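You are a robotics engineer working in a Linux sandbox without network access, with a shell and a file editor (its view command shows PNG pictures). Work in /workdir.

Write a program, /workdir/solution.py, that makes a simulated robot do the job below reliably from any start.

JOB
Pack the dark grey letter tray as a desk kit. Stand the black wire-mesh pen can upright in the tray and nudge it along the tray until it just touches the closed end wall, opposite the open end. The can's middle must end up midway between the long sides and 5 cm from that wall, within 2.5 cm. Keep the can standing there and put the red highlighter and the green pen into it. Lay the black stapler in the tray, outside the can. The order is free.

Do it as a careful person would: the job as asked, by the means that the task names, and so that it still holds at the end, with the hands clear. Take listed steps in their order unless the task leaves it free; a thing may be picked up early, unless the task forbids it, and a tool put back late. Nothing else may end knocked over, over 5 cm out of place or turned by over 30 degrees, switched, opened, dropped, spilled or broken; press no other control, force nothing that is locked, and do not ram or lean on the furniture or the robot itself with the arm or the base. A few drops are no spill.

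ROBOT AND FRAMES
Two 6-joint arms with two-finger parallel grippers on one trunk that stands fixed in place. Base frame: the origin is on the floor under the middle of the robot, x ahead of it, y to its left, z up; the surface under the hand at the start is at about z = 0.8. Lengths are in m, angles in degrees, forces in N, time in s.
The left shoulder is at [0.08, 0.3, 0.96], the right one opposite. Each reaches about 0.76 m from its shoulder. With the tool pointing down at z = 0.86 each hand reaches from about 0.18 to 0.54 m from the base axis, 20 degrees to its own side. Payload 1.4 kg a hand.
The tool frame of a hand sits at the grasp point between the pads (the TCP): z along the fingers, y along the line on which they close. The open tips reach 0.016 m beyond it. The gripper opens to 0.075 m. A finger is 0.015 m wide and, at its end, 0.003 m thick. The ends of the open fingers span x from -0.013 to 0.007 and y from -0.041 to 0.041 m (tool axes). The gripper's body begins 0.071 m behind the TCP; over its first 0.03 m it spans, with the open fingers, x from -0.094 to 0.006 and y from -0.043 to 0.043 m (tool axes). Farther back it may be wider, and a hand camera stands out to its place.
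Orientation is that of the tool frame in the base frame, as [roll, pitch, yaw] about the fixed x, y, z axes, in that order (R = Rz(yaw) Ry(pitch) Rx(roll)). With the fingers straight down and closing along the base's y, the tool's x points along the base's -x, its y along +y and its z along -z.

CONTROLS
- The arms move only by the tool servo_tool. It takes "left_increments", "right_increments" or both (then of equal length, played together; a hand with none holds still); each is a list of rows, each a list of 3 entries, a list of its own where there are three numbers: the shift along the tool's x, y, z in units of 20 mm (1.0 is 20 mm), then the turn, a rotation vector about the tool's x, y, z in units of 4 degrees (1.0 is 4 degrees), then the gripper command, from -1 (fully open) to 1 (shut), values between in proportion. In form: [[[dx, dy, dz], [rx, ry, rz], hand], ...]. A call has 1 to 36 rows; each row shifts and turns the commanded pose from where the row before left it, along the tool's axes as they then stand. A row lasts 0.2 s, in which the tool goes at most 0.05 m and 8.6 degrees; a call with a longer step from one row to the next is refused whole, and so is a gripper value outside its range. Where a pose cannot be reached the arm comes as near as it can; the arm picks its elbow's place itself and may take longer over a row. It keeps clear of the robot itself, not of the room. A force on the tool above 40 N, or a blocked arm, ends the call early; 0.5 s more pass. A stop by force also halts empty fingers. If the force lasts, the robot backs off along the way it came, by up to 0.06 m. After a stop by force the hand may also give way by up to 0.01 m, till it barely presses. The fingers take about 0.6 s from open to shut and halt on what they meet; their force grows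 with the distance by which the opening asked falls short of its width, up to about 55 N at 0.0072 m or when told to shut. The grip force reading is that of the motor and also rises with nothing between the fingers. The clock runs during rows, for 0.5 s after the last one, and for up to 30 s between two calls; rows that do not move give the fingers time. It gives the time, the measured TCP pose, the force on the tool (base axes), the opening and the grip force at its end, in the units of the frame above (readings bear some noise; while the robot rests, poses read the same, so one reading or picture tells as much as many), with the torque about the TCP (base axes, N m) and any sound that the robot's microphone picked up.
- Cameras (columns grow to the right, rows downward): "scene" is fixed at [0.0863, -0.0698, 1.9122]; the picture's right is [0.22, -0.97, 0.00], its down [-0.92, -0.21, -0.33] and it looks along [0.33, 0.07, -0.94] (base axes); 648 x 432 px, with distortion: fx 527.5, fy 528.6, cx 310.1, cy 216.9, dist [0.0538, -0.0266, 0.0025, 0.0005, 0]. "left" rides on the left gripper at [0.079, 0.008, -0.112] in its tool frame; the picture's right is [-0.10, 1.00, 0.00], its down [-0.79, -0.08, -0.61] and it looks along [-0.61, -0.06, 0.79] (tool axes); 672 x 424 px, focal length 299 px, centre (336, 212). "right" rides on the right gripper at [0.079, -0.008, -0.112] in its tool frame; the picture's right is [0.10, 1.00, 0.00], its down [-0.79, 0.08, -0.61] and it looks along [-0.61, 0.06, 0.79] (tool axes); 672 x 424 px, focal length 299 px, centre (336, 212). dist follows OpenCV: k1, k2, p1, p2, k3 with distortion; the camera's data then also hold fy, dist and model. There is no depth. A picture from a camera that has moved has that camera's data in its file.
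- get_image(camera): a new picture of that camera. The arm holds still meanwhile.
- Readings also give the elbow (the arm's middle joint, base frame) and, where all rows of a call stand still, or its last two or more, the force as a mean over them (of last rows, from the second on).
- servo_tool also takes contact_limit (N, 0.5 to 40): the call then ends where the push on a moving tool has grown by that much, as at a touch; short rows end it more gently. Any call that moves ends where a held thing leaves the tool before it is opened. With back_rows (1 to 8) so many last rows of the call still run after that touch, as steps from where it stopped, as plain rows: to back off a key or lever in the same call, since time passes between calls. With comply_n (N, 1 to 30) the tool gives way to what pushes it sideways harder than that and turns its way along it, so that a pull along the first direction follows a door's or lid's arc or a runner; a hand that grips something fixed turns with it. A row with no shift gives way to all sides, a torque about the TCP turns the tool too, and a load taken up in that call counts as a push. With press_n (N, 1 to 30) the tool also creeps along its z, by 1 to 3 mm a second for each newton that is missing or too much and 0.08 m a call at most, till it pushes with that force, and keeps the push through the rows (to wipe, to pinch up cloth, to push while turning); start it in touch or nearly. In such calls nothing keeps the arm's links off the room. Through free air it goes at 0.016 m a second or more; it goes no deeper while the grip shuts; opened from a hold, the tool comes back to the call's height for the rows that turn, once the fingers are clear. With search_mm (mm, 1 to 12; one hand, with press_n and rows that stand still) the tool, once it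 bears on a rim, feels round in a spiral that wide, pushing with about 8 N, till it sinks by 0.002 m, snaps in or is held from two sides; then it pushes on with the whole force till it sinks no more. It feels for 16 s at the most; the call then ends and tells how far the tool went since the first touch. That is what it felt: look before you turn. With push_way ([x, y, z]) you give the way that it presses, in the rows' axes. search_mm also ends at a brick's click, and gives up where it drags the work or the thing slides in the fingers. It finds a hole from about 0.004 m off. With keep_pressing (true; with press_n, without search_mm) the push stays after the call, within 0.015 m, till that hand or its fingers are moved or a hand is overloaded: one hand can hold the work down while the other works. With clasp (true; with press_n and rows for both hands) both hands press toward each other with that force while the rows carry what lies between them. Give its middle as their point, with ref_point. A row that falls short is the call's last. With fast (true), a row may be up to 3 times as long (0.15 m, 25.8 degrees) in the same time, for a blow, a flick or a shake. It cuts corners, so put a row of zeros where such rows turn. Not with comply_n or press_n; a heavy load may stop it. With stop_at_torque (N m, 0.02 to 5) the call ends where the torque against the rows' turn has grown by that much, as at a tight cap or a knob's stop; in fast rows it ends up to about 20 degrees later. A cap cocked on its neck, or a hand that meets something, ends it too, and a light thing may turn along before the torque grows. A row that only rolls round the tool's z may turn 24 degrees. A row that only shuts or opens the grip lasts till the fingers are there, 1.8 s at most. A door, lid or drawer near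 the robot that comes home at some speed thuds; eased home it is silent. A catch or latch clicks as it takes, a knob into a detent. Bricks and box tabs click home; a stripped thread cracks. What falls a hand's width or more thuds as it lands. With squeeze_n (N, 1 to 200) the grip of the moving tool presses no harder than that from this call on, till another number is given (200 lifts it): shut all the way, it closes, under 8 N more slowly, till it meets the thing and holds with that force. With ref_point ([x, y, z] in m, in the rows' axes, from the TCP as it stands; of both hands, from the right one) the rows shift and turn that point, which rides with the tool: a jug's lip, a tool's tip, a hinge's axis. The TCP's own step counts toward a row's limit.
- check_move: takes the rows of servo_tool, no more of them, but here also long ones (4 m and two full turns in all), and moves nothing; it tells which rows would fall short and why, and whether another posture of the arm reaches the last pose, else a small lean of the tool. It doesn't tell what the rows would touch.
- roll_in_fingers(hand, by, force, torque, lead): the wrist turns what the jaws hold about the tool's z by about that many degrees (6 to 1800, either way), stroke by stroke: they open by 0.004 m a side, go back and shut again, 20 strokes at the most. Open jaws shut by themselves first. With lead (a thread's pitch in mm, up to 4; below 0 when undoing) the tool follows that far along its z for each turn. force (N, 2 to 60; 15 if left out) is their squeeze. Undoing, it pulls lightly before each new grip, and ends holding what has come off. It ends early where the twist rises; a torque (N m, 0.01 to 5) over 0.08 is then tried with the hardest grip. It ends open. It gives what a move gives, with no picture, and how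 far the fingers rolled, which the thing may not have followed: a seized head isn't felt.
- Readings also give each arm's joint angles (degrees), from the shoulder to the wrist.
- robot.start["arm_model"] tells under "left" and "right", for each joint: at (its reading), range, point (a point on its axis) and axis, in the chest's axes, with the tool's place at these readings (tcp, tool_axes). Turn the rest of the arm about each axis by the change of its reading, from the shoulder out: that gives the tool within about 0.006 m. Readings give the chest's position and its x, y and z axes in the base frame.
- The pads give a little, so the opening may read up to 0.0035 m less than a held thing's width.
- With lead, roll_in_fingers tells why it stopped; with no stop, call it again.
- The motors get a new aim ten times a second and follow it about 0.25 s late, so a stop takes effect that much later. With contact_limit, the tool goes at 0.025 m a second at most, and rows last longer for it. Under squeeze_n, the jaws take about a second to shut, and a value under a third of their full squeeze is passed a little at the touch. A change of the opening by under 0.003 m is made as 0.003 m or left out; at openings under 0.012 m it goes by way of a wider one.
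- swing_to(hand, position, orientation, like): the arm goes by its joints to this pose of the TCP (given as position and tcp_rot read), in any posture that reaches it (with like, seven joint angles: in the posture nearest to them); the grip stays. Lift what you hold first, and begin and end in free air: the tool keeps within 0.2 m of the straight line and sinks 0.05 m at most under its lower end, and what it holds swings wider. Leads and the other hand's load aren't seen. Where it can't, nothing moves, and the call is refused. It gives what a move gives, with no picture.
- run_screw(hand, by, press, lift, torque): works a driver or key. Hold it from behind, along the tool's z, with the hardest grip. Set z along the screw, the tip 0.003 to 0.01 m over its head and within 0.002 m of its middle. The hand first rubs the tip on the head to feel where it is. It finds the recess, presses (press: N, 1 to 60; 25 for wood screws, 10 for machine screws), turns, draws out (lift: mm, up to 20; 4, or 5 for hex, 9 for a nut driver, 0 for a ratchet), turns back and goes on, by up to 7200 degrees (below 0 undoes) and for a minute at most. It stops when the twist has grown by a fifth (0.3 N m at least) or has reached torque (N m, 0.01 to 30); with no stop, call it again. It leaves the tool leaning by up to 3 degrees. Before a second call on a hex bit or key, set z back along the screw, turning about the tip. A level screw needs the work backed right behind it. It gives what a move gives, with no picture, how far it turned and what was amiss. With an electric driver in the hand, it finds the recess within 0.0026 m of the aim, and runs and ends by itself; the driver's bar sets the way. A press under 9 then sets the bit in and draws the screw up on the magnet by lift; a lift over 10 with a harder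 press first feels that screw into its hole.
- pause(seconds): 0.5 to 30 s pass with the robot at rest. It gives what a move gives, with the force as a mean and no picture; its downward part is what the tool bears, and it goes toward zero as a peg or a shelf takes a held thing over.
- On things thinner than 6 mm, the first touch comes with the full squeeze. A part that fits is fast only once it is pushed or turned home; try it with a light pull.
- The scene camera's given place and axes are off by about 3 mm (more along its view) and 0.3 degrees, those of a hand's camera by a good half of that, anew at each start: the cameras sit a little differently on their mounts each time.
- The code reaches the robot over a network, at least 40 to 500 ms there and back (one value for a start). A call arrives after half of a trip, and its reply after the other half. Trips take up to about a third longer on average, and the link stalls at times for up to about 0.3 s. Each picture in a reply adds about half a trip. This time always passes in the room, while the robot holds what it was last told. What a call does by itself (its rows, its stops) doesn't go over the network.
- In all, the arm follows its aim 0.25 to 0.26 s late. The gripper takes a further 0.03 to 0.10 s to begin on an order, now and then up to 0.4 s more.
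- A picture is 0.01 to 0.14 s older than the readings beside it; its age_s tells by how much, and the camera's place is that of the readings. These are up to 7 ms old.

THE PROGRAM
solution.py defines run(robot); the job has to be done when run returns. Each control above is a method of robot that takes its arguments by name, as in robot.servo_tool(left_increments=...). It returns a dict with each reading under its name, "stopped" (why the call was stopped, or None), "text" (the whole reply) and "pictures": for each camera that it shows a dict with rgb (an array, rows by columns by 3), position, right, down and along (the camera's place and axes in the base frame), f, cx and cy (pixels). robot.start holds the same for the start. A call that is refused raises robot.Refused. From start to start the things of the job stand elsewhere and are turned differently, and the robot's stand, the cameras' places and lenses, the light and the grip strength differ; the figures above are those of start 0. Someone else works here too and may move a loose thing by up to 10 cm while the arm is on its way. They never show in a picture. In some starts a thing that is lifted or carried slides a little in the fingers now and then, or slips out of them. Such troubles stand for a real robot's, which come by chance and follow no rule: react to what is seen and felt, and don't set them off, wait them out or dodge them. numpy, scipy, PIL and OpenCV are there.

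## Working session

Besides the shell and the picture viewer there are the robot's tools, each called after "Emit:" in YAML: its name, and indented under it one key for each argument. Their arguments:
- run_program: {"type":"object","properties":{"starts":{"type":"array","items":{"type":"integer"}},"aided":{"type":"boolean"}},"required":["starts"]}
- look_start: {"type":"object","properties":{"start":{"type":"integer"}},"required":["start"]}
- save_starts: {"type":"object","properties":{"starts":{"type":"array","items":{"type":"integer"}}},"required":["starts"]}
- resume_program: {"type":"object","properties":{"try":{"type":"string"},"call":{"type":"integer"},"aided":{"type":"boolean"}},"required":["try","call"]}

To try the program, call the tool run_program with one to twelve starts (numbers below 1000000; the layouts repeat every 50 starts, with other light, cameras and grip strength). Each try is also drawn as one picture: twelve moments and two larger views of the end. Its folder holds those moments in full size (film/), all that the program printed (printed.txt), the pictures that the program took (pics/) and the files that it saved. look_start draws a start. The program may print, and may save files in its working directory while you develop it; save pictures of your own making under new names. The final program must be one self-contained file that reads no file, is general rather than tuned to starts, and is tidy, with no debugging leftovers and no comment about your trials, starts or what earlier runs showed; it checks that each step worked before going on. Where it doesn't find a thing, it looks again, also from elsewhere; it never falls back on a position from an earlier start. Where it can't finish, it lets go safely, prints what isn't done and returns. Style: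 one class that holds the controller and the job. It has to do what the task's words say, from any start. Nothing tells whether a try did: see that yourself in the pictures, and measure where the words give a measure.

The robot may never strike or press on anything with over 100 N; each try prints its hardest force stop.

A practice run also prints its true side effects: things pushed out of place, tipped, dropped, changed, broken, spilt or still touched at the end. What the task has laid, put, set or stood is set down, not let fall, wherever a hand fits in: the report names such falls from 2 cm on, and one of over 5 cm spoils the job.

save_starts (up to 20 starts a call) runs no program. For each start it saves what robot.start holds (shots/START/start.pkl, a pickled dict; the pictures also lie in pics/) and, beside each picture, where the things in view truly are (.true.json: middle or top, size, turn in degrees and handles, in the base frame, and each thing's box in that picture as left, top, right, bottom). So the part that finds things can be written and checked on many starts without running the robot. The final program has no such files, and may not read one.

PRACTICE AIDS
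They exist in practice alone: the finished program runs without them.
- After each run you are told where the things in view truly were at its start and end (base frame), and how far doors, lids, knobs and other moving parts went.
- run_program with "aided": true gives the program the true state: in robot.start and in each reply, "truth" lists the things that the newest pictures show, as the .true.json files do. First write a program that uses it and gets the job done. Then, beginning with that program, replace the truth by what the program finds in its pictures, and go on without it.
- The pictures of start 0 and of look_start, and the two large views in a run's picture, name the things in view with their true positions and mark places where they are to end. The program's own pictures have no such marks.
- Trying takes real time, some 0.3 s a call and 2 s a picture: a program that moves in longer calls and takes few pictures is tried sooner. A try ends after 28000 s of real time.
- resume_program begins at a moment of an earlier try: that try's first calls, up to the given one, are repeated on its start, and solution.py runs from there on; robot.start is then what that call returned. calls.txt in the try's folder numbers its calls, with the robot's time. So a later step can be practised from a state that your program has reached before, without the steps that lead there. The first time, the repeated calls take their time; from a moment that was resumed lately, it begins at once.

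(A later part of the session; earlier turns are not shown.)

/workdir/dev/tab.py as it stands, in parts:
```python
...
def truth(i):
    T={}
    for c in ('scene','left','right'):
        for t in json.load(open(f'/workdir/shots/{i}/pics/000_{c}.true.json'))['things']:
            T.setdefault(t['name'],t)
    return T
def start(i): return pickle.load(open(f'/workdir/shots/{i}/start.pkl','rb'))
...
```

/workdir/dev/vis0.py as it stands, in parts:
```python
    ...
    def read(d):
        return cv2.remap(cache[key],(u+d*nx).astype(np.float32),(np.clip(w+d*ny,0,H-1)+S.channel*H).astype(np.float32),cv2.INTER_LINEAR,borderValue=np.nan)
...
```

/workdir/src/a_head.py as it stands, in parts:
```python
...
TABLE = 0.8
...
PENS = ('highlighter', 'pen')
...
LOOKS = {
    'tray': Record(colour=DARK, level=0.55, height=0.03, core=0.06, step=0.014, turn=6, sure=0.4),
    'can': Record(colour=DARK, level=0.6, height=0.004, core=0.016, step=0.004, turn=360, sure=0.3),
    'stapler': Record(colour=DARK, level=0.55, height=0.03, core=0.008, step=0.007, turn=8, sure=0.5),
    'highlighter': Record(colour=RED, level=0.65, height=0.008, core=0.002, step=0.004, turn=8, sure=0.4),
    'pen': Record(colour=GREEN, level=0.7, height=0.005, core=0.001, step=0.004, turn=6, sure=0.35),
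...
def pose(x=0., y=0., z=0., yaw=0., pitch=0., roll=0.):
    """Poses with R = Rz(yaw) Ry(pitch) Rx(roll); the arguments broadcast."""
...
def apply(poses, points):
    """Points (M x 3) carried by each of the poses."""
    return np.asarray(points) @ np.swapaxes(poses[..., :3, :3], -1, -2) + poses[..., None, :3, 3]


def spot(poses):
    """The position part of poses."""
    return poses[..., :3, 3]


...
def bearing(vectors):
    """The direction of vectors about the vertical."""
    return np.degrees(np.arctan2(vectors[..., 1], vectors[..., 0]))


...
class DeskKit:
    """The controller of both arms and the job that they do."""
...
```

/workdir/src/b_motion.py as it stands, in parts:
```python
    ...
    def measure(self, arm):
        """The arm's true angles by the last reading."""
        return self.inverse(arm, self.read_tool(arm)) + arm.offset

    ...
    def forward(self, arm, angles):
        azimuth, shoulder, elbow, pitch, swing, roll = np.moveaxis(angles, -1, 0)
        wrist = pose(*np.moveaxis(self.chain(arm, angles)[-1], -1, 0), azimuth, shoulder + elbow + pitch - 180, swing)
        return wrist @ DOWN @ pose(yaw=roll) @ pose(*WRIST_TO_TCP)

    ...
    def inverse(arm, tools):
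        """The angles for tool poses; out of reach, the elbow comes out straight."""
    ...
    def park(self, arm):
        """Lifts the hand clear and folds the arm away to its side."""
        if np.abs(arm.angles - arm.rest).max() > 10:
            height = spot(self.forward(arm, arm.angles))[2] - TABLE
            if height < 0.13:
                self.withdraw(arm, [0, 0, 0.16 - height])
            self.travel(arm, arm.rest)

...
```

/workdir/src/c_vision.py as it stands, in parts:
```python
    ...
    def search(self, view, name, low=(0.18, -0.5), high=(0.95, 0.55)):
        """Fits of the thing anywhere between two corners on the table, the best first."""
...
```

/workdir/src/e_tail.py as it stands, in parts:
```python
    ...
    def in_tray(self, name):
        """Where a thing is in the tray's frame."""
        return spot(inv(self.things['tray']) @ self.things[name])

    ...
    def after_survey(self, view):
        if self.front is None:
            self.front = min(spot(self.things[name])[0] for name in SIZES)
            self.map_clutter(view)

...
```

```bash
cd /workdir; wc -l src/*.py; cat > dev/debug.py <<'E'


import pickle, traceback, time as _time
NAMES = {'can': 'pen pot', 'highlighter': 'highlighter', 'pen': 'pen', 'stapler': 'stapler'}
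np.set_printoptions(suppress=True, linewidth=200, precision=3)
LOG = open('log.txt', 'w')


def say(*a):
    print(*a, file=LOG, flush=True)


class Tap:
    def __init__(s, robot):
        s.r, s.start, s.truth, s.calls, s.last, s.time = robot, robot.start, {}, 0, None, 0
        s.note(robot.start)

    def note(s, reply):
        s.last = reply
        s.time = reply.get('time', s.time)
        for t in reply.get('truth', []):
            s.truth[t['name']] = t
        return reply

    def __getattr__(s, name):
        def call(**k):
            s.calls += 1
            return s.note(getattr(s.r, name)(**k))
        return call


class Debug(DeskKit):
    USE_TRUTH = True

    def __init__(s, robot):
        s.data = []
        DeskKit.__init__(s, Tap(robot))

    def true(s):
        T, out = s.robot.truth, {}
        t = T.get('letter tray') or T.get('top letter tray')
        if t:
            c = t.get('centre', t.get('top'))
            out['tray'] = pose(c[0], c[1], 0.8, t['yaw'] + 90)
        for n, k in NAMES.items():
            if k in T:
                out[n] = pose(*T[k]['centre'][:2], T[k]['foot_top_z'][0], T[k]['yaw'])
        return out

    def tell(s, name):
        t = s.robot.truth.get(NAMES.get(name, 'letter tray'))
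        return t and {k: v for k, v in t.items() if k not in ('name', 'size')}

    def err(s, name, frame):
        T = s.true()
        if name not in T:
            return '?'
        return '%s %+.0f' % (((spot(frame) - spot(T[name])) * 1e3).round(), bearing((inv(T[name]) @ frame)[:3, 0]))

    def look(s, arm=None):
        view = DeskKit.look(s, arm)
        cam = arm.name if arm else 'scene'
        s.data.append(dict(cam=cam, call=s.robot.calls, pic=s.robot.last['pictures'][cam], truth=dict(s.robot.truth), reading={k: v for k, v in s.reading.items() if k not in ('pictures', 'truth', 'text')},
                           things=dict(s.things), packed=set(s.packed), scene_error=s.scene_error, tag=traceback.extract_stack()[-2].name,
                           arms=[dict(offset=a.offset.copy(), mount=a.mount.copy(), load=a.load and dict(vars(a.load))) for a in s.arms]))
        return view

    def command(s, arm, rows, **k):
        try:
            DeskKit.command(s, arm, rows, **k)
        except RuntimeError:
            say('   STOP', s.reading['text'][:500].replace('\n', ' | '))
            raise
        m, w = s.forward(arm, s.measure(arm)), s.forward(arm, arm.angles)
        o = '   #%d t%.0f %s %s n%d at %s e%s a%.1f F%s w%.4f' % (s.robot.calls, s.robot.time, arm.name[0], '<'.join(f.name for f in traceback.extract_stack()[-2:-5:-1] if f.name not in ('follow', 'slide')), len(rows), spot(m), ((spot(m) - spot(w)) * 1e3).round(),
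                                                  np.degrees(Rotation.from_matrix((inv(w) @ m)[:3, :3]).magnitude()), np.round(s.reading[arm.name + '_contact_force']), s.reading[arm.name + '_opening'])
        if arm.load and NAMES[arm.load.name] in s.robot.truth:
            n = arm.load.name
            t = s.robot.truth[NAMES[n]]
            c = apply(m @ inv(arm.load.grasp), [[0, 0, {'can': 0.049, 'stapler': 0.016, 'pen': 0.005, 'highlighter': 0.0085}[n]]])[0]
            o += ' held-err %s tilt %s foot %s' % (((c - t['centre']) * 1e3).round(), t.get('tilt'), t['foot_top_z'][0])
        extra = s.reading['text'].split('time:')[0].strip()
        say(o, extra[:200] if extra not in ('', 'done') else '')

    def solve_calibration(s):
        DeskKit.solve_calibration(s)
        say(' calib', [(a.offset.round(1), (a.mount * 1e3).round(1)) for a in s.arms], 'tray', s.err('tray', s.things['tray']))

    def inspect(s, arm, name):
        before = s.things[name]
        try:
            DeskKit.inspect(s, arm, name)
        finally:
            say(' inspect', name, 'before', s.err(name, before), 'after', s.err(name, s.things[name]))

    def refine(s, view, name, frame, reach, turn, pull=0.002):
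        fit = DeskKit.refine(s, view, name, frame, reach, turn, pull)
        if pull:
            say('  refine', name, '%.2f seen %.2f' % (fit.score, fit.seen), s.err(name, fit.frame))
        return fit

    def plan(s, name):
        p = DeskKit.plan(s, name)
        say('PLAN', name, p.arm.name, round(p.cost, 1), 'stand', None if p.stand is None else spot(p.stand))
        return p

    def nudge(s):
        say('NUDGE from', s.in_tray('can'))
        DeskKit.nudge(s)
        p = getattr(s, 'nudge_plan', None)
        if p:
            say(' push', p.arm.name, round(p.cost, 1), 'w %.3f' % p.width, s.inverse(p.arm, p.tool).round(), spot(p.tool))

    def release(s, arm, way):
        n = arm.load.name
        say(' release', n, s.tell(n))
        DeskKit.release(s, arm, way)
        say(' released', n, s.tell(n))
        s.look(arm)

    def survey(s):
        if not s.USE_TRUTH:
            DeskKit.survey(s)
        else:
            for arm in s.arms:
                s.park(arm)
            view = s.look()
            T = s.true()
            for name in LOOKS:
                if name in PENS and name in s.packed:
                    continue
                fits = s.search(view, name)
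                ok = fits and norm(spot(fits[0].frame) - spot(T[name])) < 0.016 and (name != 'tray' or fits[0].frame[:3, 0] @ T[name][:3, 0] > 0.9)
                say(' see', name, fits and ('%.2f' % fits[0].score, s.err(name, fits[0].frame)), '' if ok else 'WRONG')
                s.things[name] = pose(z=T[name][2, 3] - TABLE) @ fits[0].frame if ok else T[name]
            s.after_survey(view)
        T = s.true()
        say('SURVEY', {n: s.tell(n) for n in NAMES}, 'tray', s.tell('tray'), 'can in tray', spot(inv(T['tray']) @ T['can']) if 'can' in T and 'tray' in T else '')


def run(robot):
    job = Debug(robot)
    try:
        job.run()
    except Exception:
        say(traceback.format_exc())
        print(traceback.format_exc()[-600:])
    finally:
        pickle.dump((job.data, {k: v for k, v in robot.start.items()}), open('data.pkl', 'wb'))
E
cat > dev/build.sh <<'E'
#!/bin/sh
cd /workdir; cat src/a_head.py src/b_motion.py src/c_vision.py src/d_job.py src/e_tail.py > solution.py
[ "$1" = debug ] && cat dev/debug.py >> solution.py
python3 -c "import ast;ast.parse(open('solution.py').read())"; wc -l solution.py
E
chmod +x dev/build.sh; dev/build.sh debug; export OMP_NUM_THREADS=1 OPENBLAS_NUM_THREADS=1; (python3 dev/mock.py 0 4 6 > v/m1.txt 2>&1 & python3 dev/mock.py 9 25 32 > v/m2.txt 2>&1; wait); cat v/m1.txt v/m2.txt
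```

```text
  112 src/a_head.py
  293 src/b_motion.py
  302 src/c_vision.py
  278 src/d_job.py
   57 src/e_tail.py
 1042 total
1191 solution.py
Traceback (most recent call last):
  File "/workdir/dev/mock.py", line 47, in <module>
    for i in map(int,sys.argv[1:]): job(i)
                                    ~~~^^^
  File "/workdir/dev/mock.py", line 31, in job
    s.nudge();p=s.nudge_plan;o+=f'|nudge {p.arm.name[0]} {p.cost:.1f} w{p.width*1e3:.0f} h{p.tool[2,3]*1e3-804:.0f} t{np.degrees(np.arccos(-p.tool[2,2])):.0f} a{bearing(s.things["tray"][:3,:3].T@p.way):.0f} l{p.length*1e3:.0f}'
    ~~~~~~~^^
  File "<string>", line 971, in nudge
  File "<string>", line 695, in calibrate
  File "<string>", line 642, in sight_tray
  File "<string>", line 549, in climb
  File "<string>", line 640, in score
  File "<string>", line 534, in match
TypeError: 'list' object is not callable
Traceback (most recent call last):
  File "/workdir/dev/mock.py", line 47, in <module>
    for i in map(int,sys.argv[1:]): job(i)
                                    ~~~^^^
  File "/workdir/dev/mock.py", line 31, in job
    s.nudge();p=s.nudge_plan;o+=f'|nudge {p.arm.name[0]} {p.cost:.1f} w{p.width*1e3:.0f} h{p.tool[2,3]*1e3-804:.0f} t{np.degrees(np.arccos(-p.tool[2,2])):.0f} a{bearing(s.things["tray"][:3,:3].T@p.way):.0f} l{p.length*1e3:.0f}'
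    ~~~~~~~^^
  File "<string>", line 971, in nudge
  File "<string>", line 695, in calibrate
  File "<string>", line 642, in sight_tray
  File "<string>", line 549, in climb
  File "<string>", line 640, in score
  File "<string>", line 534, in match
TypeError: 'list' object is not callable
```

```bash
cd /workdir && ls -la . src dev runs | head -100 && wc -l src/* && cat src/a_head.py
```

```text
.:
total 104
drwxr-xr-x  9 agent agent  4096 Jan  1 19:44 .
drwxr-xr-x 22 root  root   4096 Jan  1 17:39 ..
drwxr-xr-x  2 agent agent  4096 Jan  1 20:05 dev
drwxr-xr-x  2 agent agent  4096 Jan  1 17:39 pics
drwxr-xr-x  8 agent agent  4096 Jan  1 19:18 runs
drwxr-xr-x 42 agent agent  4096 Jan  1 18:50 shots
-rw-r--r--  1 agent agent 66703 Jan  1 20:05 solution.py
drwxr-xr-x  2 agent agent  4096 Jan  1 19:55 src
drwxr-xr-x  3 agent agent  4096 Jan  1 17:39 start0
drwxr-xr-x  2 agent agent  4096 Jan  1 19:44 v

dev:
total 132
drwxr-xr-x 2 agent agent 4096 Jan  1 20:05 .
drwxr-xr-x 9 agent agent 4096 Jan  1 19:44 ..
-rw-r--r-- 1 agent agent 4788 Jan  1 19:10 base.py
-rwxr-xr-x 1 agent agent  247 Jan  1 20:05 build.sh
-rw-r--r-- 1 agent agent  971 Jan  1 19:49 d1.py
-rw-r--r-- 1 agent agent  225 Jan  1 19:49 d2.py
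-rw-r--r-- 1 agent agent 6146 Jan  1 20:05 debug.py
-rw-r--r-- 1 agent agent  865 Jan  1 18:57 e1.py
-rw-r--r-- 1 agent agent 1545 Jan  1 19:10 e2.py
-rw-r--r-- 1 agent agent 2492 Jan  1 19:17 e3.py
-rw-r--r-- 1 agent agent  321 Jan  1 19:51 ed.py
-rw-r--r-- 1 agent agent 1204 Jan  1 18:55 geo.py
-rw-r--r-- 1 agent agent 2509 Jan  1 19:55 mock.py
-rw-r--r-- 1 agent agent  804 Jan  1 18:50 mont.py
-rw-r--r-- 1 agent agent  626 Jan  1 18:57 t.py
-rw-r--r-- 1 agent agent  837 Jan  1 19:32 t1.py
-rw-r--r-- 1 agent agent 1641 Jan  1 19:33 t2.py
-rw-r--r-- 1 agent agent 1822 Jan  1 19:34 t3.py
-rw-r--r-- 1 agent agent 2802 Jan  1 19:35 t4.py
-rw-r--r-- 1 agent agent 1664 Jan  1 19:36 t5.py
-rw-r--r-- 1 agent agent  943 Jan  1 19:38 t6.py
-rw-r--r-- 1 agent agent  982 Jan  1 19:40 t7.py
-rw-r--r-- 1 agent agent  670 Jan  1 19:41 t8.py
-rw-r--r-- 1 agent agent  713 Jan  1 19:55 t9.py
-rw-r--r-- 1 agent agent  987 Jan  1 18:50 tab.py
-rw-r--r-- 1 agent agent 7133 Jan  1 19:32 vis0.py
-rw-r--r-- 1 agent agent  516 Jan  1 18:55 z1.py
-rw-r--r-- 1 agent agent  245 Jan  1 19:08 z2.py
-rw-r--r-- 1 agent agent 1297 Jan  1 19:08 z3.py
-rw-r--r-- 1 agent agent  322 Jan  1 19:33 z4.py

runs:
total 32
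drwxr-xr-x 8 agent agent 4096 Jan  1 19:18 .
drwxr-xr-x 9 agent agent 4096 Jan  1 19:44 ..
drwxr-xr-x 4 agent agent 4096 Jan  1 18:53 003_start0
drwxr-xr-x 4 agent agent 4096 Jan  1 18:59 004_start11
drwxr-xr-x 4 agent agent 4096 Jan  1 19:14 005_start0
drwxr-xr-x 4 agent agent 4096 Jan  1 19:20 006_start1
drwxr-xr-x 4 agent agent 4096 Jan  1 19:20 006_start17
drwxr-xr-x 4 agent agent 4096 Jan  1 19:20 006_start21

src:
total 80
drwxr-xr-x 2 agent agent  4096 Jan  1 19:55 .
drwxr-xr-x 9 agent agent  4096 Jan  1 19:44 ..
-rw-r--r-- 1 agent agent  4719 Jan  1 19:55 a_head.py
-rw-r--r-- 1 agent agent 17946 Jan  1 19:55 b_motion.py
-rw-r--r-- 1 agent agent 19324 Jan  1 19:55 c_vision.py
-rw-r--r-- 1 agent agent 16690 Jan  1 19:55 d_job.py
-rw-r--r-- 1 agent agent  1878 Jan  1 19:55 e_tail.py
  112 src/a_head.py
  293 src/b_motion.py
  302 src/c_vision.py
  278 src/d_job.py
   57 src/e_tail.py
 1042 total
"""Packs a letter tray as a desk kit: pen can against the closed end, two pens in the can, stapler beside it.

The job runs as a loop: look at the table, do the first step that is still open, look again.
Poses are 4 x 4 matrices in the base frame, lengths are in m and angles in degrees. A thing's frame
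lies under its middle, with x along it (for the tray: toward the closed end). An arm's angles are
azimuth, shoulder, elbow, wrist pitch, wrist swing and roll.
"""
from types import SimpleNamespace as Record

import cv2
import numpy as np
from numpy.linalg import inv, norm
from scipy.optimize import least_squares
from scipy.spatial.transform import Rotation

TABLE = 0.8
TRAY_FLOOR, TRAY_HEIGHT = 0.004, 0.072
TRAY_OUTSIDE, TRAY_INSIDE = np.array([0.17, 0.125]), np.array([0.1625, 0.1175])
CAN_RADIUS, CAN_BORE, CAN_HEIGHT, CAN_FLOOR = 0.04, 0.036, 0.098, 0.003
CAN_AT_WALL = TRAY_INSIDE[0] - CAN_RADIUS
SIZES = {'highlighter': (0.122, 0.017, 0.017), 'pen': (0.142, 0.01, 0.01), 'stapler': (0.15, 0.038, 0.058)}
PENS = ('highlighter', 'pen')

# Per thing: the opening to come down with, the opening to let go with, the squeeze (N) and the lift.
HANDLING = {
    'can': Record(opening=0.052, release=0.036, squeeze=35, lift=0.09),
    'highlighter': Record(opening=0.042, release=0.036, squeeze=25, lift=0.07),
    'pen': Record(opening=0.036, release=0.03, squeeze=25, lift=0.07),
    'stapler': Record(opening=0.07, release=0.058, squeeze=45, lift=0.09),
}

FULL_OPENING, FINGERTIP = 0.075, 0.016
SHOULDER_AHEAD, ELBOW_STRAIGHT, WRIST_LENGTH, WRIST_TO_TCP = 0.02, 13.8, 0.0741, (0.0445, 0, 0.166)
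LOWEST = np.array([-100, -80, ELBOW_STRAIGHT + 8, -86, -86, -116])
HIGHEST = np.array([100, 110, 165, 86, 86, 116])
DEAD_BAND = np.array([0.25, 0.5, 0.35, 0.3, 0.4, 0.35])
OFFSET_SPREAD = np.array([1.2, 1.0, 1.4, 2.4, 2.2, 3.2])
UNFIT = 11
RUN_UP = 0.016
DOWN = np.diag([-1., 1, -1, 1])
DARK, RED, GREEN = range(3)

# Per thing: the colour map, its level and the height at which a core of some radius shows that level, the steps
# of a search in place and turn, and the score from which a fit counts.
LOOKS = {
    'tray': Record(colour=DARK, level=0.55, height=0.03, core=0.06, step=0.014, turn=6, sure=0.4),
    'can': Record(colour=DARK, level=0.6, height=0.004, core=0.016, step=0.004, turn=360, sure=0.3),
    'stapler': Record(colour=DARK, level=0.55, height=0.03, core=0.008, step=0.007, turn=8, sure=0.5),
    'highlighter': Record(colour=RED, level=0.65, height=0.008, core=0.002, step=0.004, turn=8, sure=0.4),
    'pen': Record(colour=GREEN, level=0.7, height=0.005, core=0.001, step=0.004, turn=6, sure=0.35),
}


def pose(x=0., y=0., z=0., yaw=0., pitch=0., roll=0.):
    """Poses with R = Rz(yaw) Ry(pitch) Rx(roll); the arguments broadcast."""
    x, y, z, *angles = np.broadcast_arrays(x, y, z, yaw, pitch, roll)
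    (ca, cb, cc), (sa, sb, sc) = np.cos(np.radians(angles)), np.sin(np.radians(angles))
    zero = np.zeros(x.shape)
    return np.stack([ca * cb, ca * sb * sc - sa * cc, ca * sb * cc + sa * sc, x,
                     sa * cb, sa * sb * sc + ca * cc, sa * sb * cc - ca * sc, y,
                     -sb, cb * sc, cb * cc, z, zero, zero, zero, zero + 1], -1).reshape(x.shape + (4, 4))


def apply(poses, points):
    """Points (M x 3) carried by each of the poses."""
    return np.asarray(points) @ np.swapaxes(poses[..., :3, :3], -1, -2) + poses[..., None, :3, 3]


def spot(poses):
    """The position part of poses."""
    return poses[..., :3, 3]


def shift(vectors):
    """Poses that only translate."""
    return pose(*np.moveaxis(np.asarray(vectors, float), -1, 0))


def bearing(vectors):
    """The direction of vectors about the vertical."""
    return np.degrees(np.arctan2(vectors[..., 1], vectors[..., 0]))


def grid(*axes):
    """All combinations of the given values, as one flat array per axis."""
    return [axis.ravel() for axis in np.meshgrid(*axes, indexing='ij')]


def circle(radius, height, count):
    """Points on a level circle."""
    angle = np.arange(count) * 2 * np.pi / count
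    return np.c_[radius * np.cos(angle), radius * np.sin(angle), np.full(count, height)]


class DeskKit:
    """The controller of both arms and the job that they do."""

    def __init__(self, robot):
        self.robot = robot
        self.reading = robot.start
        self.random = np.random.default_rng(0)
        self.outlines = self.make_outlines()
        self.things = {}
        self.packed = set()
        self.scene_error = np.eye(4)
        self.sightings = []
        self.front = None
        self.clutter = np.zeros((120, 140))
        self.can_stands = None
        self.nudges = 0
        self.arms = [self.make_arm('left', 1), self.make_arm('right', -1)]
```

```bash
cd /workdir && cat src/b_motion.py
```

```text
    # ------------------------------------------------------------------ kinematics

    def make_arm(self, name, side):
        """An arm's measures and running state. `offset` is its true angles less its read ones."""
        points = np.array(self.robot.start['arm_model'][name]['point'])
        arm = Record(name=name, side=side, root=self.robot.start['chest position'] + points[0] * [1, 1, 0],
                     upper=norm(points[3] - points[2]), fore=norm(points[4] - points[3]),
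                     offset=np.zeros(6), mount=np.zeros(3), calibrated=False,
                     slack=np.zeros(6), lag=np.zeros(6), width=FULL_OPENING, load=None,
                     rest=np.array([55. * side, -20, 110, 60, 0, 0]))
        arm.aim = self.read_tool(arm)
        arm.angles = self.measure(arm)
        return arm

    def read_tool(self, arm):
        return pose(*self.reading[arm.name + '_position'], *self.reading[arm.name + '_tcp_rot'][::-1])

    def measure(self, arm):
        """The arm's true angles by the last reading."""
        return self.inverse(arm, self.read_tool(arm)) + arm.offset

    @staticmethod
    def chain(arm, angles):
        """The shoulder, the elbow, the wrist's pitch joint and the wrist's centre."""
        azimuth, shoulder, elbow, pitch = np.radians(np.moveaxis(angles, -1, 0)[:4])
        slopes = [np.pi / 2 + 0 * shoulder, shoulder, shoulder + elbow - np.radians(ELBOW_STRAIGHT),
                  shoulder + elbow + pitch]
        links = [length * np.stack([np.sin(slope) * np.cos(azimuth), np.sin(slope) * np.sin(azimuth), np.cos(slope)], -1)
                 for length, slope in zip((SHOULDER_AHEAD, arm.upper, arm.fore, WRIST_LENGTH), slopes)]
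        return arm.root + np.cumsum(links, 0)

    def forward(self, arm, angles):
        azimuth, shoulder, elbow, pitch, swing, roll = np.moveaxis(angles, -1, 0)
        wrist = pose(*np.moveaxis(self.chain(arm, angles)[-1], -1, 0), azimuth, shoulder + elbow + pitch - 180, swing)
        return wrist @ DOWN @ pose(yaw=roll) @ pose(*WRIST_TO_TCP)

    @staticmethod
    def inverse(arm, tools):
        """The angles for tool poses; out of reach, the elbow comes out straight."""
        axes = tools[..., :3, :3]
        wrist = spot(tools) - axes @ WRIST_TO_TCP - arm.root
        azimuth = np.arctan2(wrist[..., 1], wrist[..., 0])
        cos, sin = np.cos(azimuth), np.sin(azimuth)
        along = axes[..., 2]
        tilt = np.arctan2(along[..., 0] * cos + along[..., 1] * sin, -along[..., 2])
        swing = np.arcsin(np.clip(along[..., 1] * cos - along[..., 0] * sin, -1, 1))
        back = -np.stack([np.cos(tilt) * cos, np.cos(tilt) * sin, np.sin(tilt)], -1)
        roll = np.arctan2(-(back * axes[..., 1]).sum(-1), (back * axes[..., 0]).sum(-1))
        out = norm(wrist[..., :2], axis=-1) - SHOULDER_AHEAD - WRIST_LENGTH * np.sin(tilt)
        up = wrist[..., 2] + WRIST_LENGTH * np.cos(tilt)
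        bend = np.arccos(np.clip((out ** 2 + up ** 2 - arm.upper ** 2 - arm.fore ** 2) / (2 * arm.upper * arm.fore), -1, 1))
        shoulder = np.arctan2(out, up) - np.arctan2(arm.fore * np.sin(bend), arm.upper + arm.fore * np.cos(bend))
        elbow = bend + np.radians(ELBOW_STRAIGHT)
        return np.degrees(np.stack([azimuth, shoulder, elbow, np.pi - tilt - shoulder - elbow, swing, roll], -1))

    @staticmethod
    def leeway(arm, angles):
        """How far the angles keep from the nearest end of their ranges, both as read and as they are."""
        room = np.minimum(angles - np.maximum(arm.offset, 0) - LOWEST, HIGHEST + np.minimum(arm.offset, 0) - angles)
        return room.min(-1)

    # ------------------------------------------------------------------ motion

    def command(self, arm, rows, **options):
        """Plays rows of (shift, turn) with the arm's present opening; raises if the robot stops them."""
        grip = float(np.clip(1 - 2 * arm.width / FULL_OPENING, -1, 1))
        rows = [[list(step / 0.02), list(turn / 4), grip] for step, turn in rows]
        for first in range(0, len(rows), 36):
            self.reading = self.robot.servo_tool(**{arm.name + '_increments': rows[first:first + 36]}, **options)
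            if self.reading['stopped']:
                arm.aim, arm.angles = self.read_tool(arm), self.measure(arm)
                arm.slack, arm.lag = np.zeros(6), np.zeros(6)
                raise RuntimeError('the %s arm was stopped: %s' % (arm.name, self.reading['stopped'][:120]))

    def follow(self, arm, path, pace=0.025):
        """Moves along a path of true angles, leading each joint by its dead band."""
        path = np.vstack([arm.angles, path])
        tools = self.forward(arm, path)
        steps = inv(tools[:-1]) @ tools[1:]
        turns = np.degrees(Rotation.from_matrix(steps[:, :3, :3]).magnitude())
        progress = np.r_[0, np.cumsum(np.maximum(norm(spot(steps), axis=1) / pace, turns / 5) + 1e-9)]
        share = np.linspace(0, 1, int(1.2 * progress[-1]) + 3)[1:]
        eased = (share - 0.1 * np.sin(2 * np.pi * share)) * progress[-1]
        rows = []
        for angles in np.stack([np.interp(eased, progress, joint) for joint in path.T], -1):
            arm.slack = np.clip(arm.slack + (angles - arm.angles) / 0.12, -1, 1)
            aim = self.forward(arm, angles - arm.offset + arm.lag + DEAD_BAND * arm.slack)
            step = inv(arm.aim) @ aim
            turn = Rotation.from_matrix(step[:3, :3]).as_rotvec()
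            parts = int(max(norm(spot(step)) / 0.048, np.degrees(norm(turn)) / 8.3)) + 1
            rows += [(Rotation.from_rotvec(-turn * part / parts).apply(spot(step) / parts), np.degrees(turn) / parts)
                     for part in range(parts)]
            arm.aim, arm.angles = aim, angles
        self.command(arm, rows)

    def settle(self, arm, tolerance=0.002):
        """Takes out what friction and sag have left between the wanted pose and the measured one."""
        wanted = arm.angles
        probes = [[0, 0, 0], [0.1, 0, 0], [0, 0.05, 0]]
        for attempt in range(4):
            found = self.measure(arm)
            arm.lag = np.clip(arm.lag + arm.angles - found, -4, 4)
            arm.angles = found
            miss = apply(self.forward(arm, found), probes) - apply(self.forward(arm, wanted), probes)
            if attempt == 3 or norm(miss, axis=1).max() < tolerance:
                break
            self.follow(arm, wanted)

    def slide(self, arm, tools, pace=0.012):
        """Moves through tool poses that lie close together."""
        path = self.inverse(arm, tools)
        if self.leeway(arm, path).min() < -4:
            raise RuntimeError('the %s arm does not reach far enough' % arm.name)
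        self.follow(arm, path, pace)

    def travel(self, arm, goal):
        """Goes to the given angles by the clearest of a number of paths: raised, swung early or late, or bowed."""
        span = goal - arm.angles
        share = np.linspace(0, 1, int(np.abs(span * [1, 1, 1, 0.6, 0.6, 0.4]).max() / 1.5) + 12)
        ends = self.clearance(arm, np.array([arm.angles, goal]))
        allowed = np.minimum(0.035, np.minimum(ends[0] + 0.15 * share, ends[1] + 0.15 * (1 - share)))
        rise = np.outer([0, 2, 4, 7, 10, 14, 20], [0, -1, 0, 0.5, 0, 0])
        stages = [(rise, np.zeros(7)), (np.repeat(rise[::2], 4, 0), np.tile([-0.8, -0.45, 0.45, 0.8], 4)),
                  (self.random.normal([0, -10, 5, 0, 0, 0], [8, 10, 14, 12, 0, 0], (100, 6)), self.random.uniform(-0.9, 0.9, 100))]
        options = []
        for bows, delays in stages:
            warp = np.multiply.outer(np.outer(delays, np.minimum(share, 1 - share)), [-1, 1, 1, 1, 1, 1])
            bow = np.minimum(1, 1.5 * np.sin(np.pi * share))[:, None] * bows[:, None]
            paths = arm.angles + (share[:, None] + warp) * span + bow
            paths[:, :-1] = np.clip(paths[:, :-1], LOWEST + arm.offset, HIGHEST + arm.offset)
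            lack = (allowed - self.clearance(arm, paths.reshape(-1, 6)).reshape(len(bows), -1)).max(1)
            options += zip(np.maximum(lack, 0) / 0.001 + norm(bows, axis=1) / 5 + np.abs(delays), lack, paths)
            _, lack, path = min(options, key=lambda option: option[0])
            if lack < 0.004:
                break
        if lack > 0.02:
            raise RuntimeError('no clear way for the %s arm' % arm.name)
        self.follow(arm, path, 0.02 if arm.load else 0.03)

    def jaws(self, arm, width, **options):
        """Sets the opening and returns what it reads then."""
        arm.width = width
        self.command(arm, [(np.zeros(3), np.zeros(3))] * 2, **options)
        return self.reading[arm.name + '_opening']

    def ascent(self, arm, tools, way, give, shares):
        """Poses along `way` from the tools; `give` leans and draws in the far end so that it stays in reach."""
        shares = np.reshape(shares, (-1,) + (1,) * (tools.ndim - 2))
        pivot = shift(spot(tools)) @ pose(yaw=bearing(spot(tools) - arm.root))
        lean = pose(x=-0.0015 * give * shares ** 2, pitch=-give * shares ** 2)
        return shift(shares[..., None] * way) @ pivot @ lean @ inv(pivot) @ tools

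    def way_out(self, arm, tool, way):
        """The straightest reachable run of poses from the tool pose along `way`."""
        runs = [self.ascent(arm, tool, np.asarray(way), give, np.linspace(0, 1, 16)) for give in (0, 3, 6, 10, 15, 22)]
        return max(runs, key=lambda run: min(self.leeway(arm, self.inverse(arm, run[1:])).min(), 3))

    def withdraw(self, arm, way):
        self.slide(arm, self.way_out(arm, self.forward(arm, arm.angles), way), 0.015)

    def park(self, arm):
        """Lifts the hand clear and folds the arm away to its side."""
        if np.abs(arm.angles - arm.rest).max() > 10:
            height = spot(self.forward(arm, arm.angles))[2] - TABLE
            if height < 0.13:
                self.withdraw(arm, [0, 0, 0.16 - height])
            self.travel(arm, arm.rest)

    # ------------------------------------------------------------------ room and clearance

    @staticmethod
    def finger_points(widths, count):
        """Points on the edges and backs of both fingers, in the tool frame, for each opening."""
        depth = FINGERTIP - 0.068 * np.linspace(0, 1, count) ** 1.3
        stations = [-0.052, -0.04, -0.018, FINGERTIP]
        slant = np.interp(depth, stations, [-0.094, -0.065, -0.04, -0.006])
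        thick = np.interp(depth, stations, [0.027, 0.027, 0.011, 0.003])
        finger = np.vstack([np.c_[0.006 + across * (slant - 0.006), out * thick, depth]
                            for across, out in ((0, 0), (0, 1), (0.5, 1), (1, 0.7), (1, 0))])
        finger = finger + np.multiply.outer(widths, [0, 0.5, 0])[..., None, :]
        return np.concatenate([finger, finger * [1, -1, 1]], -2)

    def arm_parts(self, arm, angles):
        """Groups of balls (centres, radius) that cover the arm up to the roots of the fingers."""
        tools, (shoulder, elbow, wrist, centre) = self.forward(arm, angles), self.chain(arm, angles)
        share = np.linspace(0, 1, 5)[:, None]
        body = np.stack(grid([-0.076, -0.044, -0.012], [-0.028, 0, 0.028], [-0.078]), -1)
        return [(apply(tools, body), 0.023),
                (apply(tools, [[-0.0445, 0, -0.11], [-0.0445, 0, -0.14]]), 0.035),
                (apply(tools, [[x, 0.008 * arm.side, -0.118] for x in (0, 0.017, 0.034, 0.051, 0.068)]), 0.009),
                (apply(tools, [[0.085, 0.008 * arm.side, -0.118]]), 0.018)] + [
            (start[..., None, :] + share * (end - start)[..., None, :], 0.045)
            for start, end in ((centre, wrist), (wrist, elbow), (elbow, shoulder))]

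    @staticmethod
    def balls(name):
        """Centres and radius of balls that stand for a carried thing."""
        if name == 'can':
            return np.vstack([circle(CAN_RADIUS - 0.004, z, 14) for z in (0.004, 0.05, CAN_HEIGHT - 0.004)]), 0.004
        length, width, height = SIZES[name]
        x, z = grid(np.linspace(width - length, length - width, 12) / 2, np.unique([width / 2, height - width / 2]))
        return np.c_[x, 0 * x, z], width / 2

    def obstacles(self):
        """Boxes (name, frame, half size): the things, the robot's stand, and the sides where other gear may stand."""
        boxes = []

        def add(name, frame, low, high):
            boxes.append((name, frame @ shift(np.add(low, high) / 2), np.abs(np.subtract(high, low)) / 2))

        add('stand', np.eye(4), (-0.3, -0.42, 0), (0.14, 0.42, 0.895))
        add('stand', np.eye(4), (-0.1, -0.06, 0), (0.06, 0.06, 2))
        left, right, back = 0.15, -0.15, 0.7
        for name, frame in self.things.items():
            if name in SIZES and not (name in PENS and name in self.packed):
                add(name, frame, np.multiply(SIZES[name], [-0.5, -0.5, 0]), np.multiply(SIZES[name], [0.5, 0.5, 1]))
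            reach = np.stack(grid([-1, 1], [-1, 1], [0]), -1) * ([*TRAY_OUTSIDE, 0] if name == 'tray' else 0.05)
            x, y, _ = apply(frame, reach).T
            left, right, back = max(left, y.max()), min(right, y.min()), max(back, x.max())
        if 'tray' in self.things:
            tray, (x, y), (inner_x, inner_y) = self.things['tray'], TRAY_OUTSIDE, TRAY_INSIDE
            add('floor', tray, (-x, -y, 0), (x, y, TRAY_FLOOR))
            add('tray', tray, (inner_x, -y, 0), (x, y, TRAY_HEIGHT))
            add('tray', tray, (-x, -y, 0), (-inner_x, y, 0.024))
            for side in (-1, 1):
                add('tray', tray, (-x, side * inner_y, 0), (x, side * y, TRAY_HEIGHT))
                add('tray', tray, (-x, side * (y - 0.035), 0), (-inner_x, side * y, TRAY_HEIGHT))
        add('gear', np.eye(4), (0.48, max(left + 0.03, 0.32), 0), (2, 2, 2))
        add('gear', np.eye(4), (0.68, left + 0.02, 0), (2, 2, TABLE + 0.2))
        add('gear', np.eye(4), (0.56, -2, 0), (2, right - 0.04, TABLE + 0.13))
        add('gear', np.eye(4), (back + 0.05, -2, 0), (2, 2, 2))
        return boxes

    def distance(self, points, skip=()):
        """The distance of points from everything on the table and from the table itself."""
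        points = points.astype(np.float32)
        gap = points[..., 2] - (-1 if 'table' in skip else TABLE)
        for name, frame, half in self.obstacles():
            if name not in skip:
                beyond = np.abs(apply(inv(frame).astype(np.float32), points)) - half.astype(np.float32)
                outside = np.maximum(beyond, 0) ** 2
                inside = np.minimum(np.maximum(np.maximum(beyond[..., 0], beyond[..., 1]), beyond[..., 2]), 0)
                gap = np.minimum(gap, np.sqrt(outside[..., 0] + outside[..., 1] + outside[..., 2]) + inside)
        if 'can' in self.things and 'can' not in skip:
            x, y, z = np.moveaxis(apply(inv(self.things['can']), points), -1, 0)
            aside, above = np.abs(np.hypot(x, y) - CAN_RADIUS + 0.0015), np.maximum(np.abs(z - CAN_HEIGHT / 2) - CAN_HEIGHT / 2, 0)
            gap = np.minimum(gap, np.hypot(aside, above) - 0.0015)
            if self.packed & set(PENS) and 'pens' not in skip:
                gap = np.minimum(gap, np.hypot(aside, np.maximum(z - CAN_HEIGHT - 0.025, 0)) - 0.015)
        return gap

    def clearance(self, arm, angles, width=None, load=None, touch=()):
        """The least gap around the arm and its load. The fingers and the load may meet what `touch` names."""
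        load = load or arm.load
        held = (load.name,) if load else ()
        tools = self.forward(arm, angles)
        fingers = apply(tools, self.finger_points(arm.width if width is None else width, 8))
        gap = self.distance(fingers, held + touch).min(-1)
        parts = self.arm_parts(arm, angles)
        centres = np.concatenate([part for part, _ in parts], -2)[..., :-2, :]
        radii = np.concatenate([np.full(part.shape[-2], radius) for part, radius in parts])[:-2]
        other = next(other for other in self.arms if other is not arm)
        around = np.minimum(self.distance(centres, held), np.hypot(
            np.maximum(self.from_clutter(centres), 0), np.maximum(centres[..., 2] - TABLE - 0.03, 0)))
        around = np.minimum(around, norm(centres - self.chain(other, other.angles)[-1], axis=-1) - 0.17)
        around = np.minimum(around, norm(centres - arm.root, axis=-1) - 0.06)
        gap = np.minimum(gap, (around - radii).min(-1))
        if load:
            centres, radius = self.balls(load.name)
            gap = np.minimum(gap, self.distance(apply(tools @ inv(load.grasp), centres), held + touch).min(-1) - radius)
        return gap

    def rate(self, arm, tools, width, touch, name=None, grasps=None, way=(0, 0, 0.08)):
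        """The cost of working at each tool pose (over UNFIT where it can't be done), with `name` held by `grasps`."""
        shape = tools.shape[:-2]
        tools = tools.reshape(-1, 4, 4)
        way = np.broadcast_to(way, shape + (3,)).reshape(-1, 3)
        angles = self.inverse(arm, tools)
        room = self.leeway(arm, angles)
        cost = np.full(len(tools), np.inf)
        for chunk in np.array_split(np.flatnonzero(room > 0), np.count_nonzero(room > 0) // 1000 + 1):
            if not len(chunk):
                continue
            above = np.max([self.leeway(arm, self.inverse(arm, self.ascent(arm, tools[chunk], way[chunk], give, 1.)[0]))
                            - give / 2 for give in (0, 6, 15)], 0)
            load = name and Record(name=name, grasp=np.broadcast_to(grasps, shape + (4, 4)).reshape(-1, 4, 4)[chunk])
            gap = self.clearance(arm, angles[chunk], np.broadcast_to(width, shape).ravel()[chunk], load, touch)
            strain = (np.maximum(1 - room[chunk] / 12, 0) ** 2 + np.maximum(1 - above / 5, 0) ** 2 / 4
                      + (angles[chunk, 4] / 100) ** 2 + (angles[chunk, 5] / 250) ** 2)
            squeeze = 5 * np.maximum(1 - gap / 0.024, 0) ** 2 + 2000 * np.maximum(0.004 - gap, 0)
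            cost[chunk] = np.where(above > -7, strain + squeeze, np.inf)
        return cost.reshape(shape)
```

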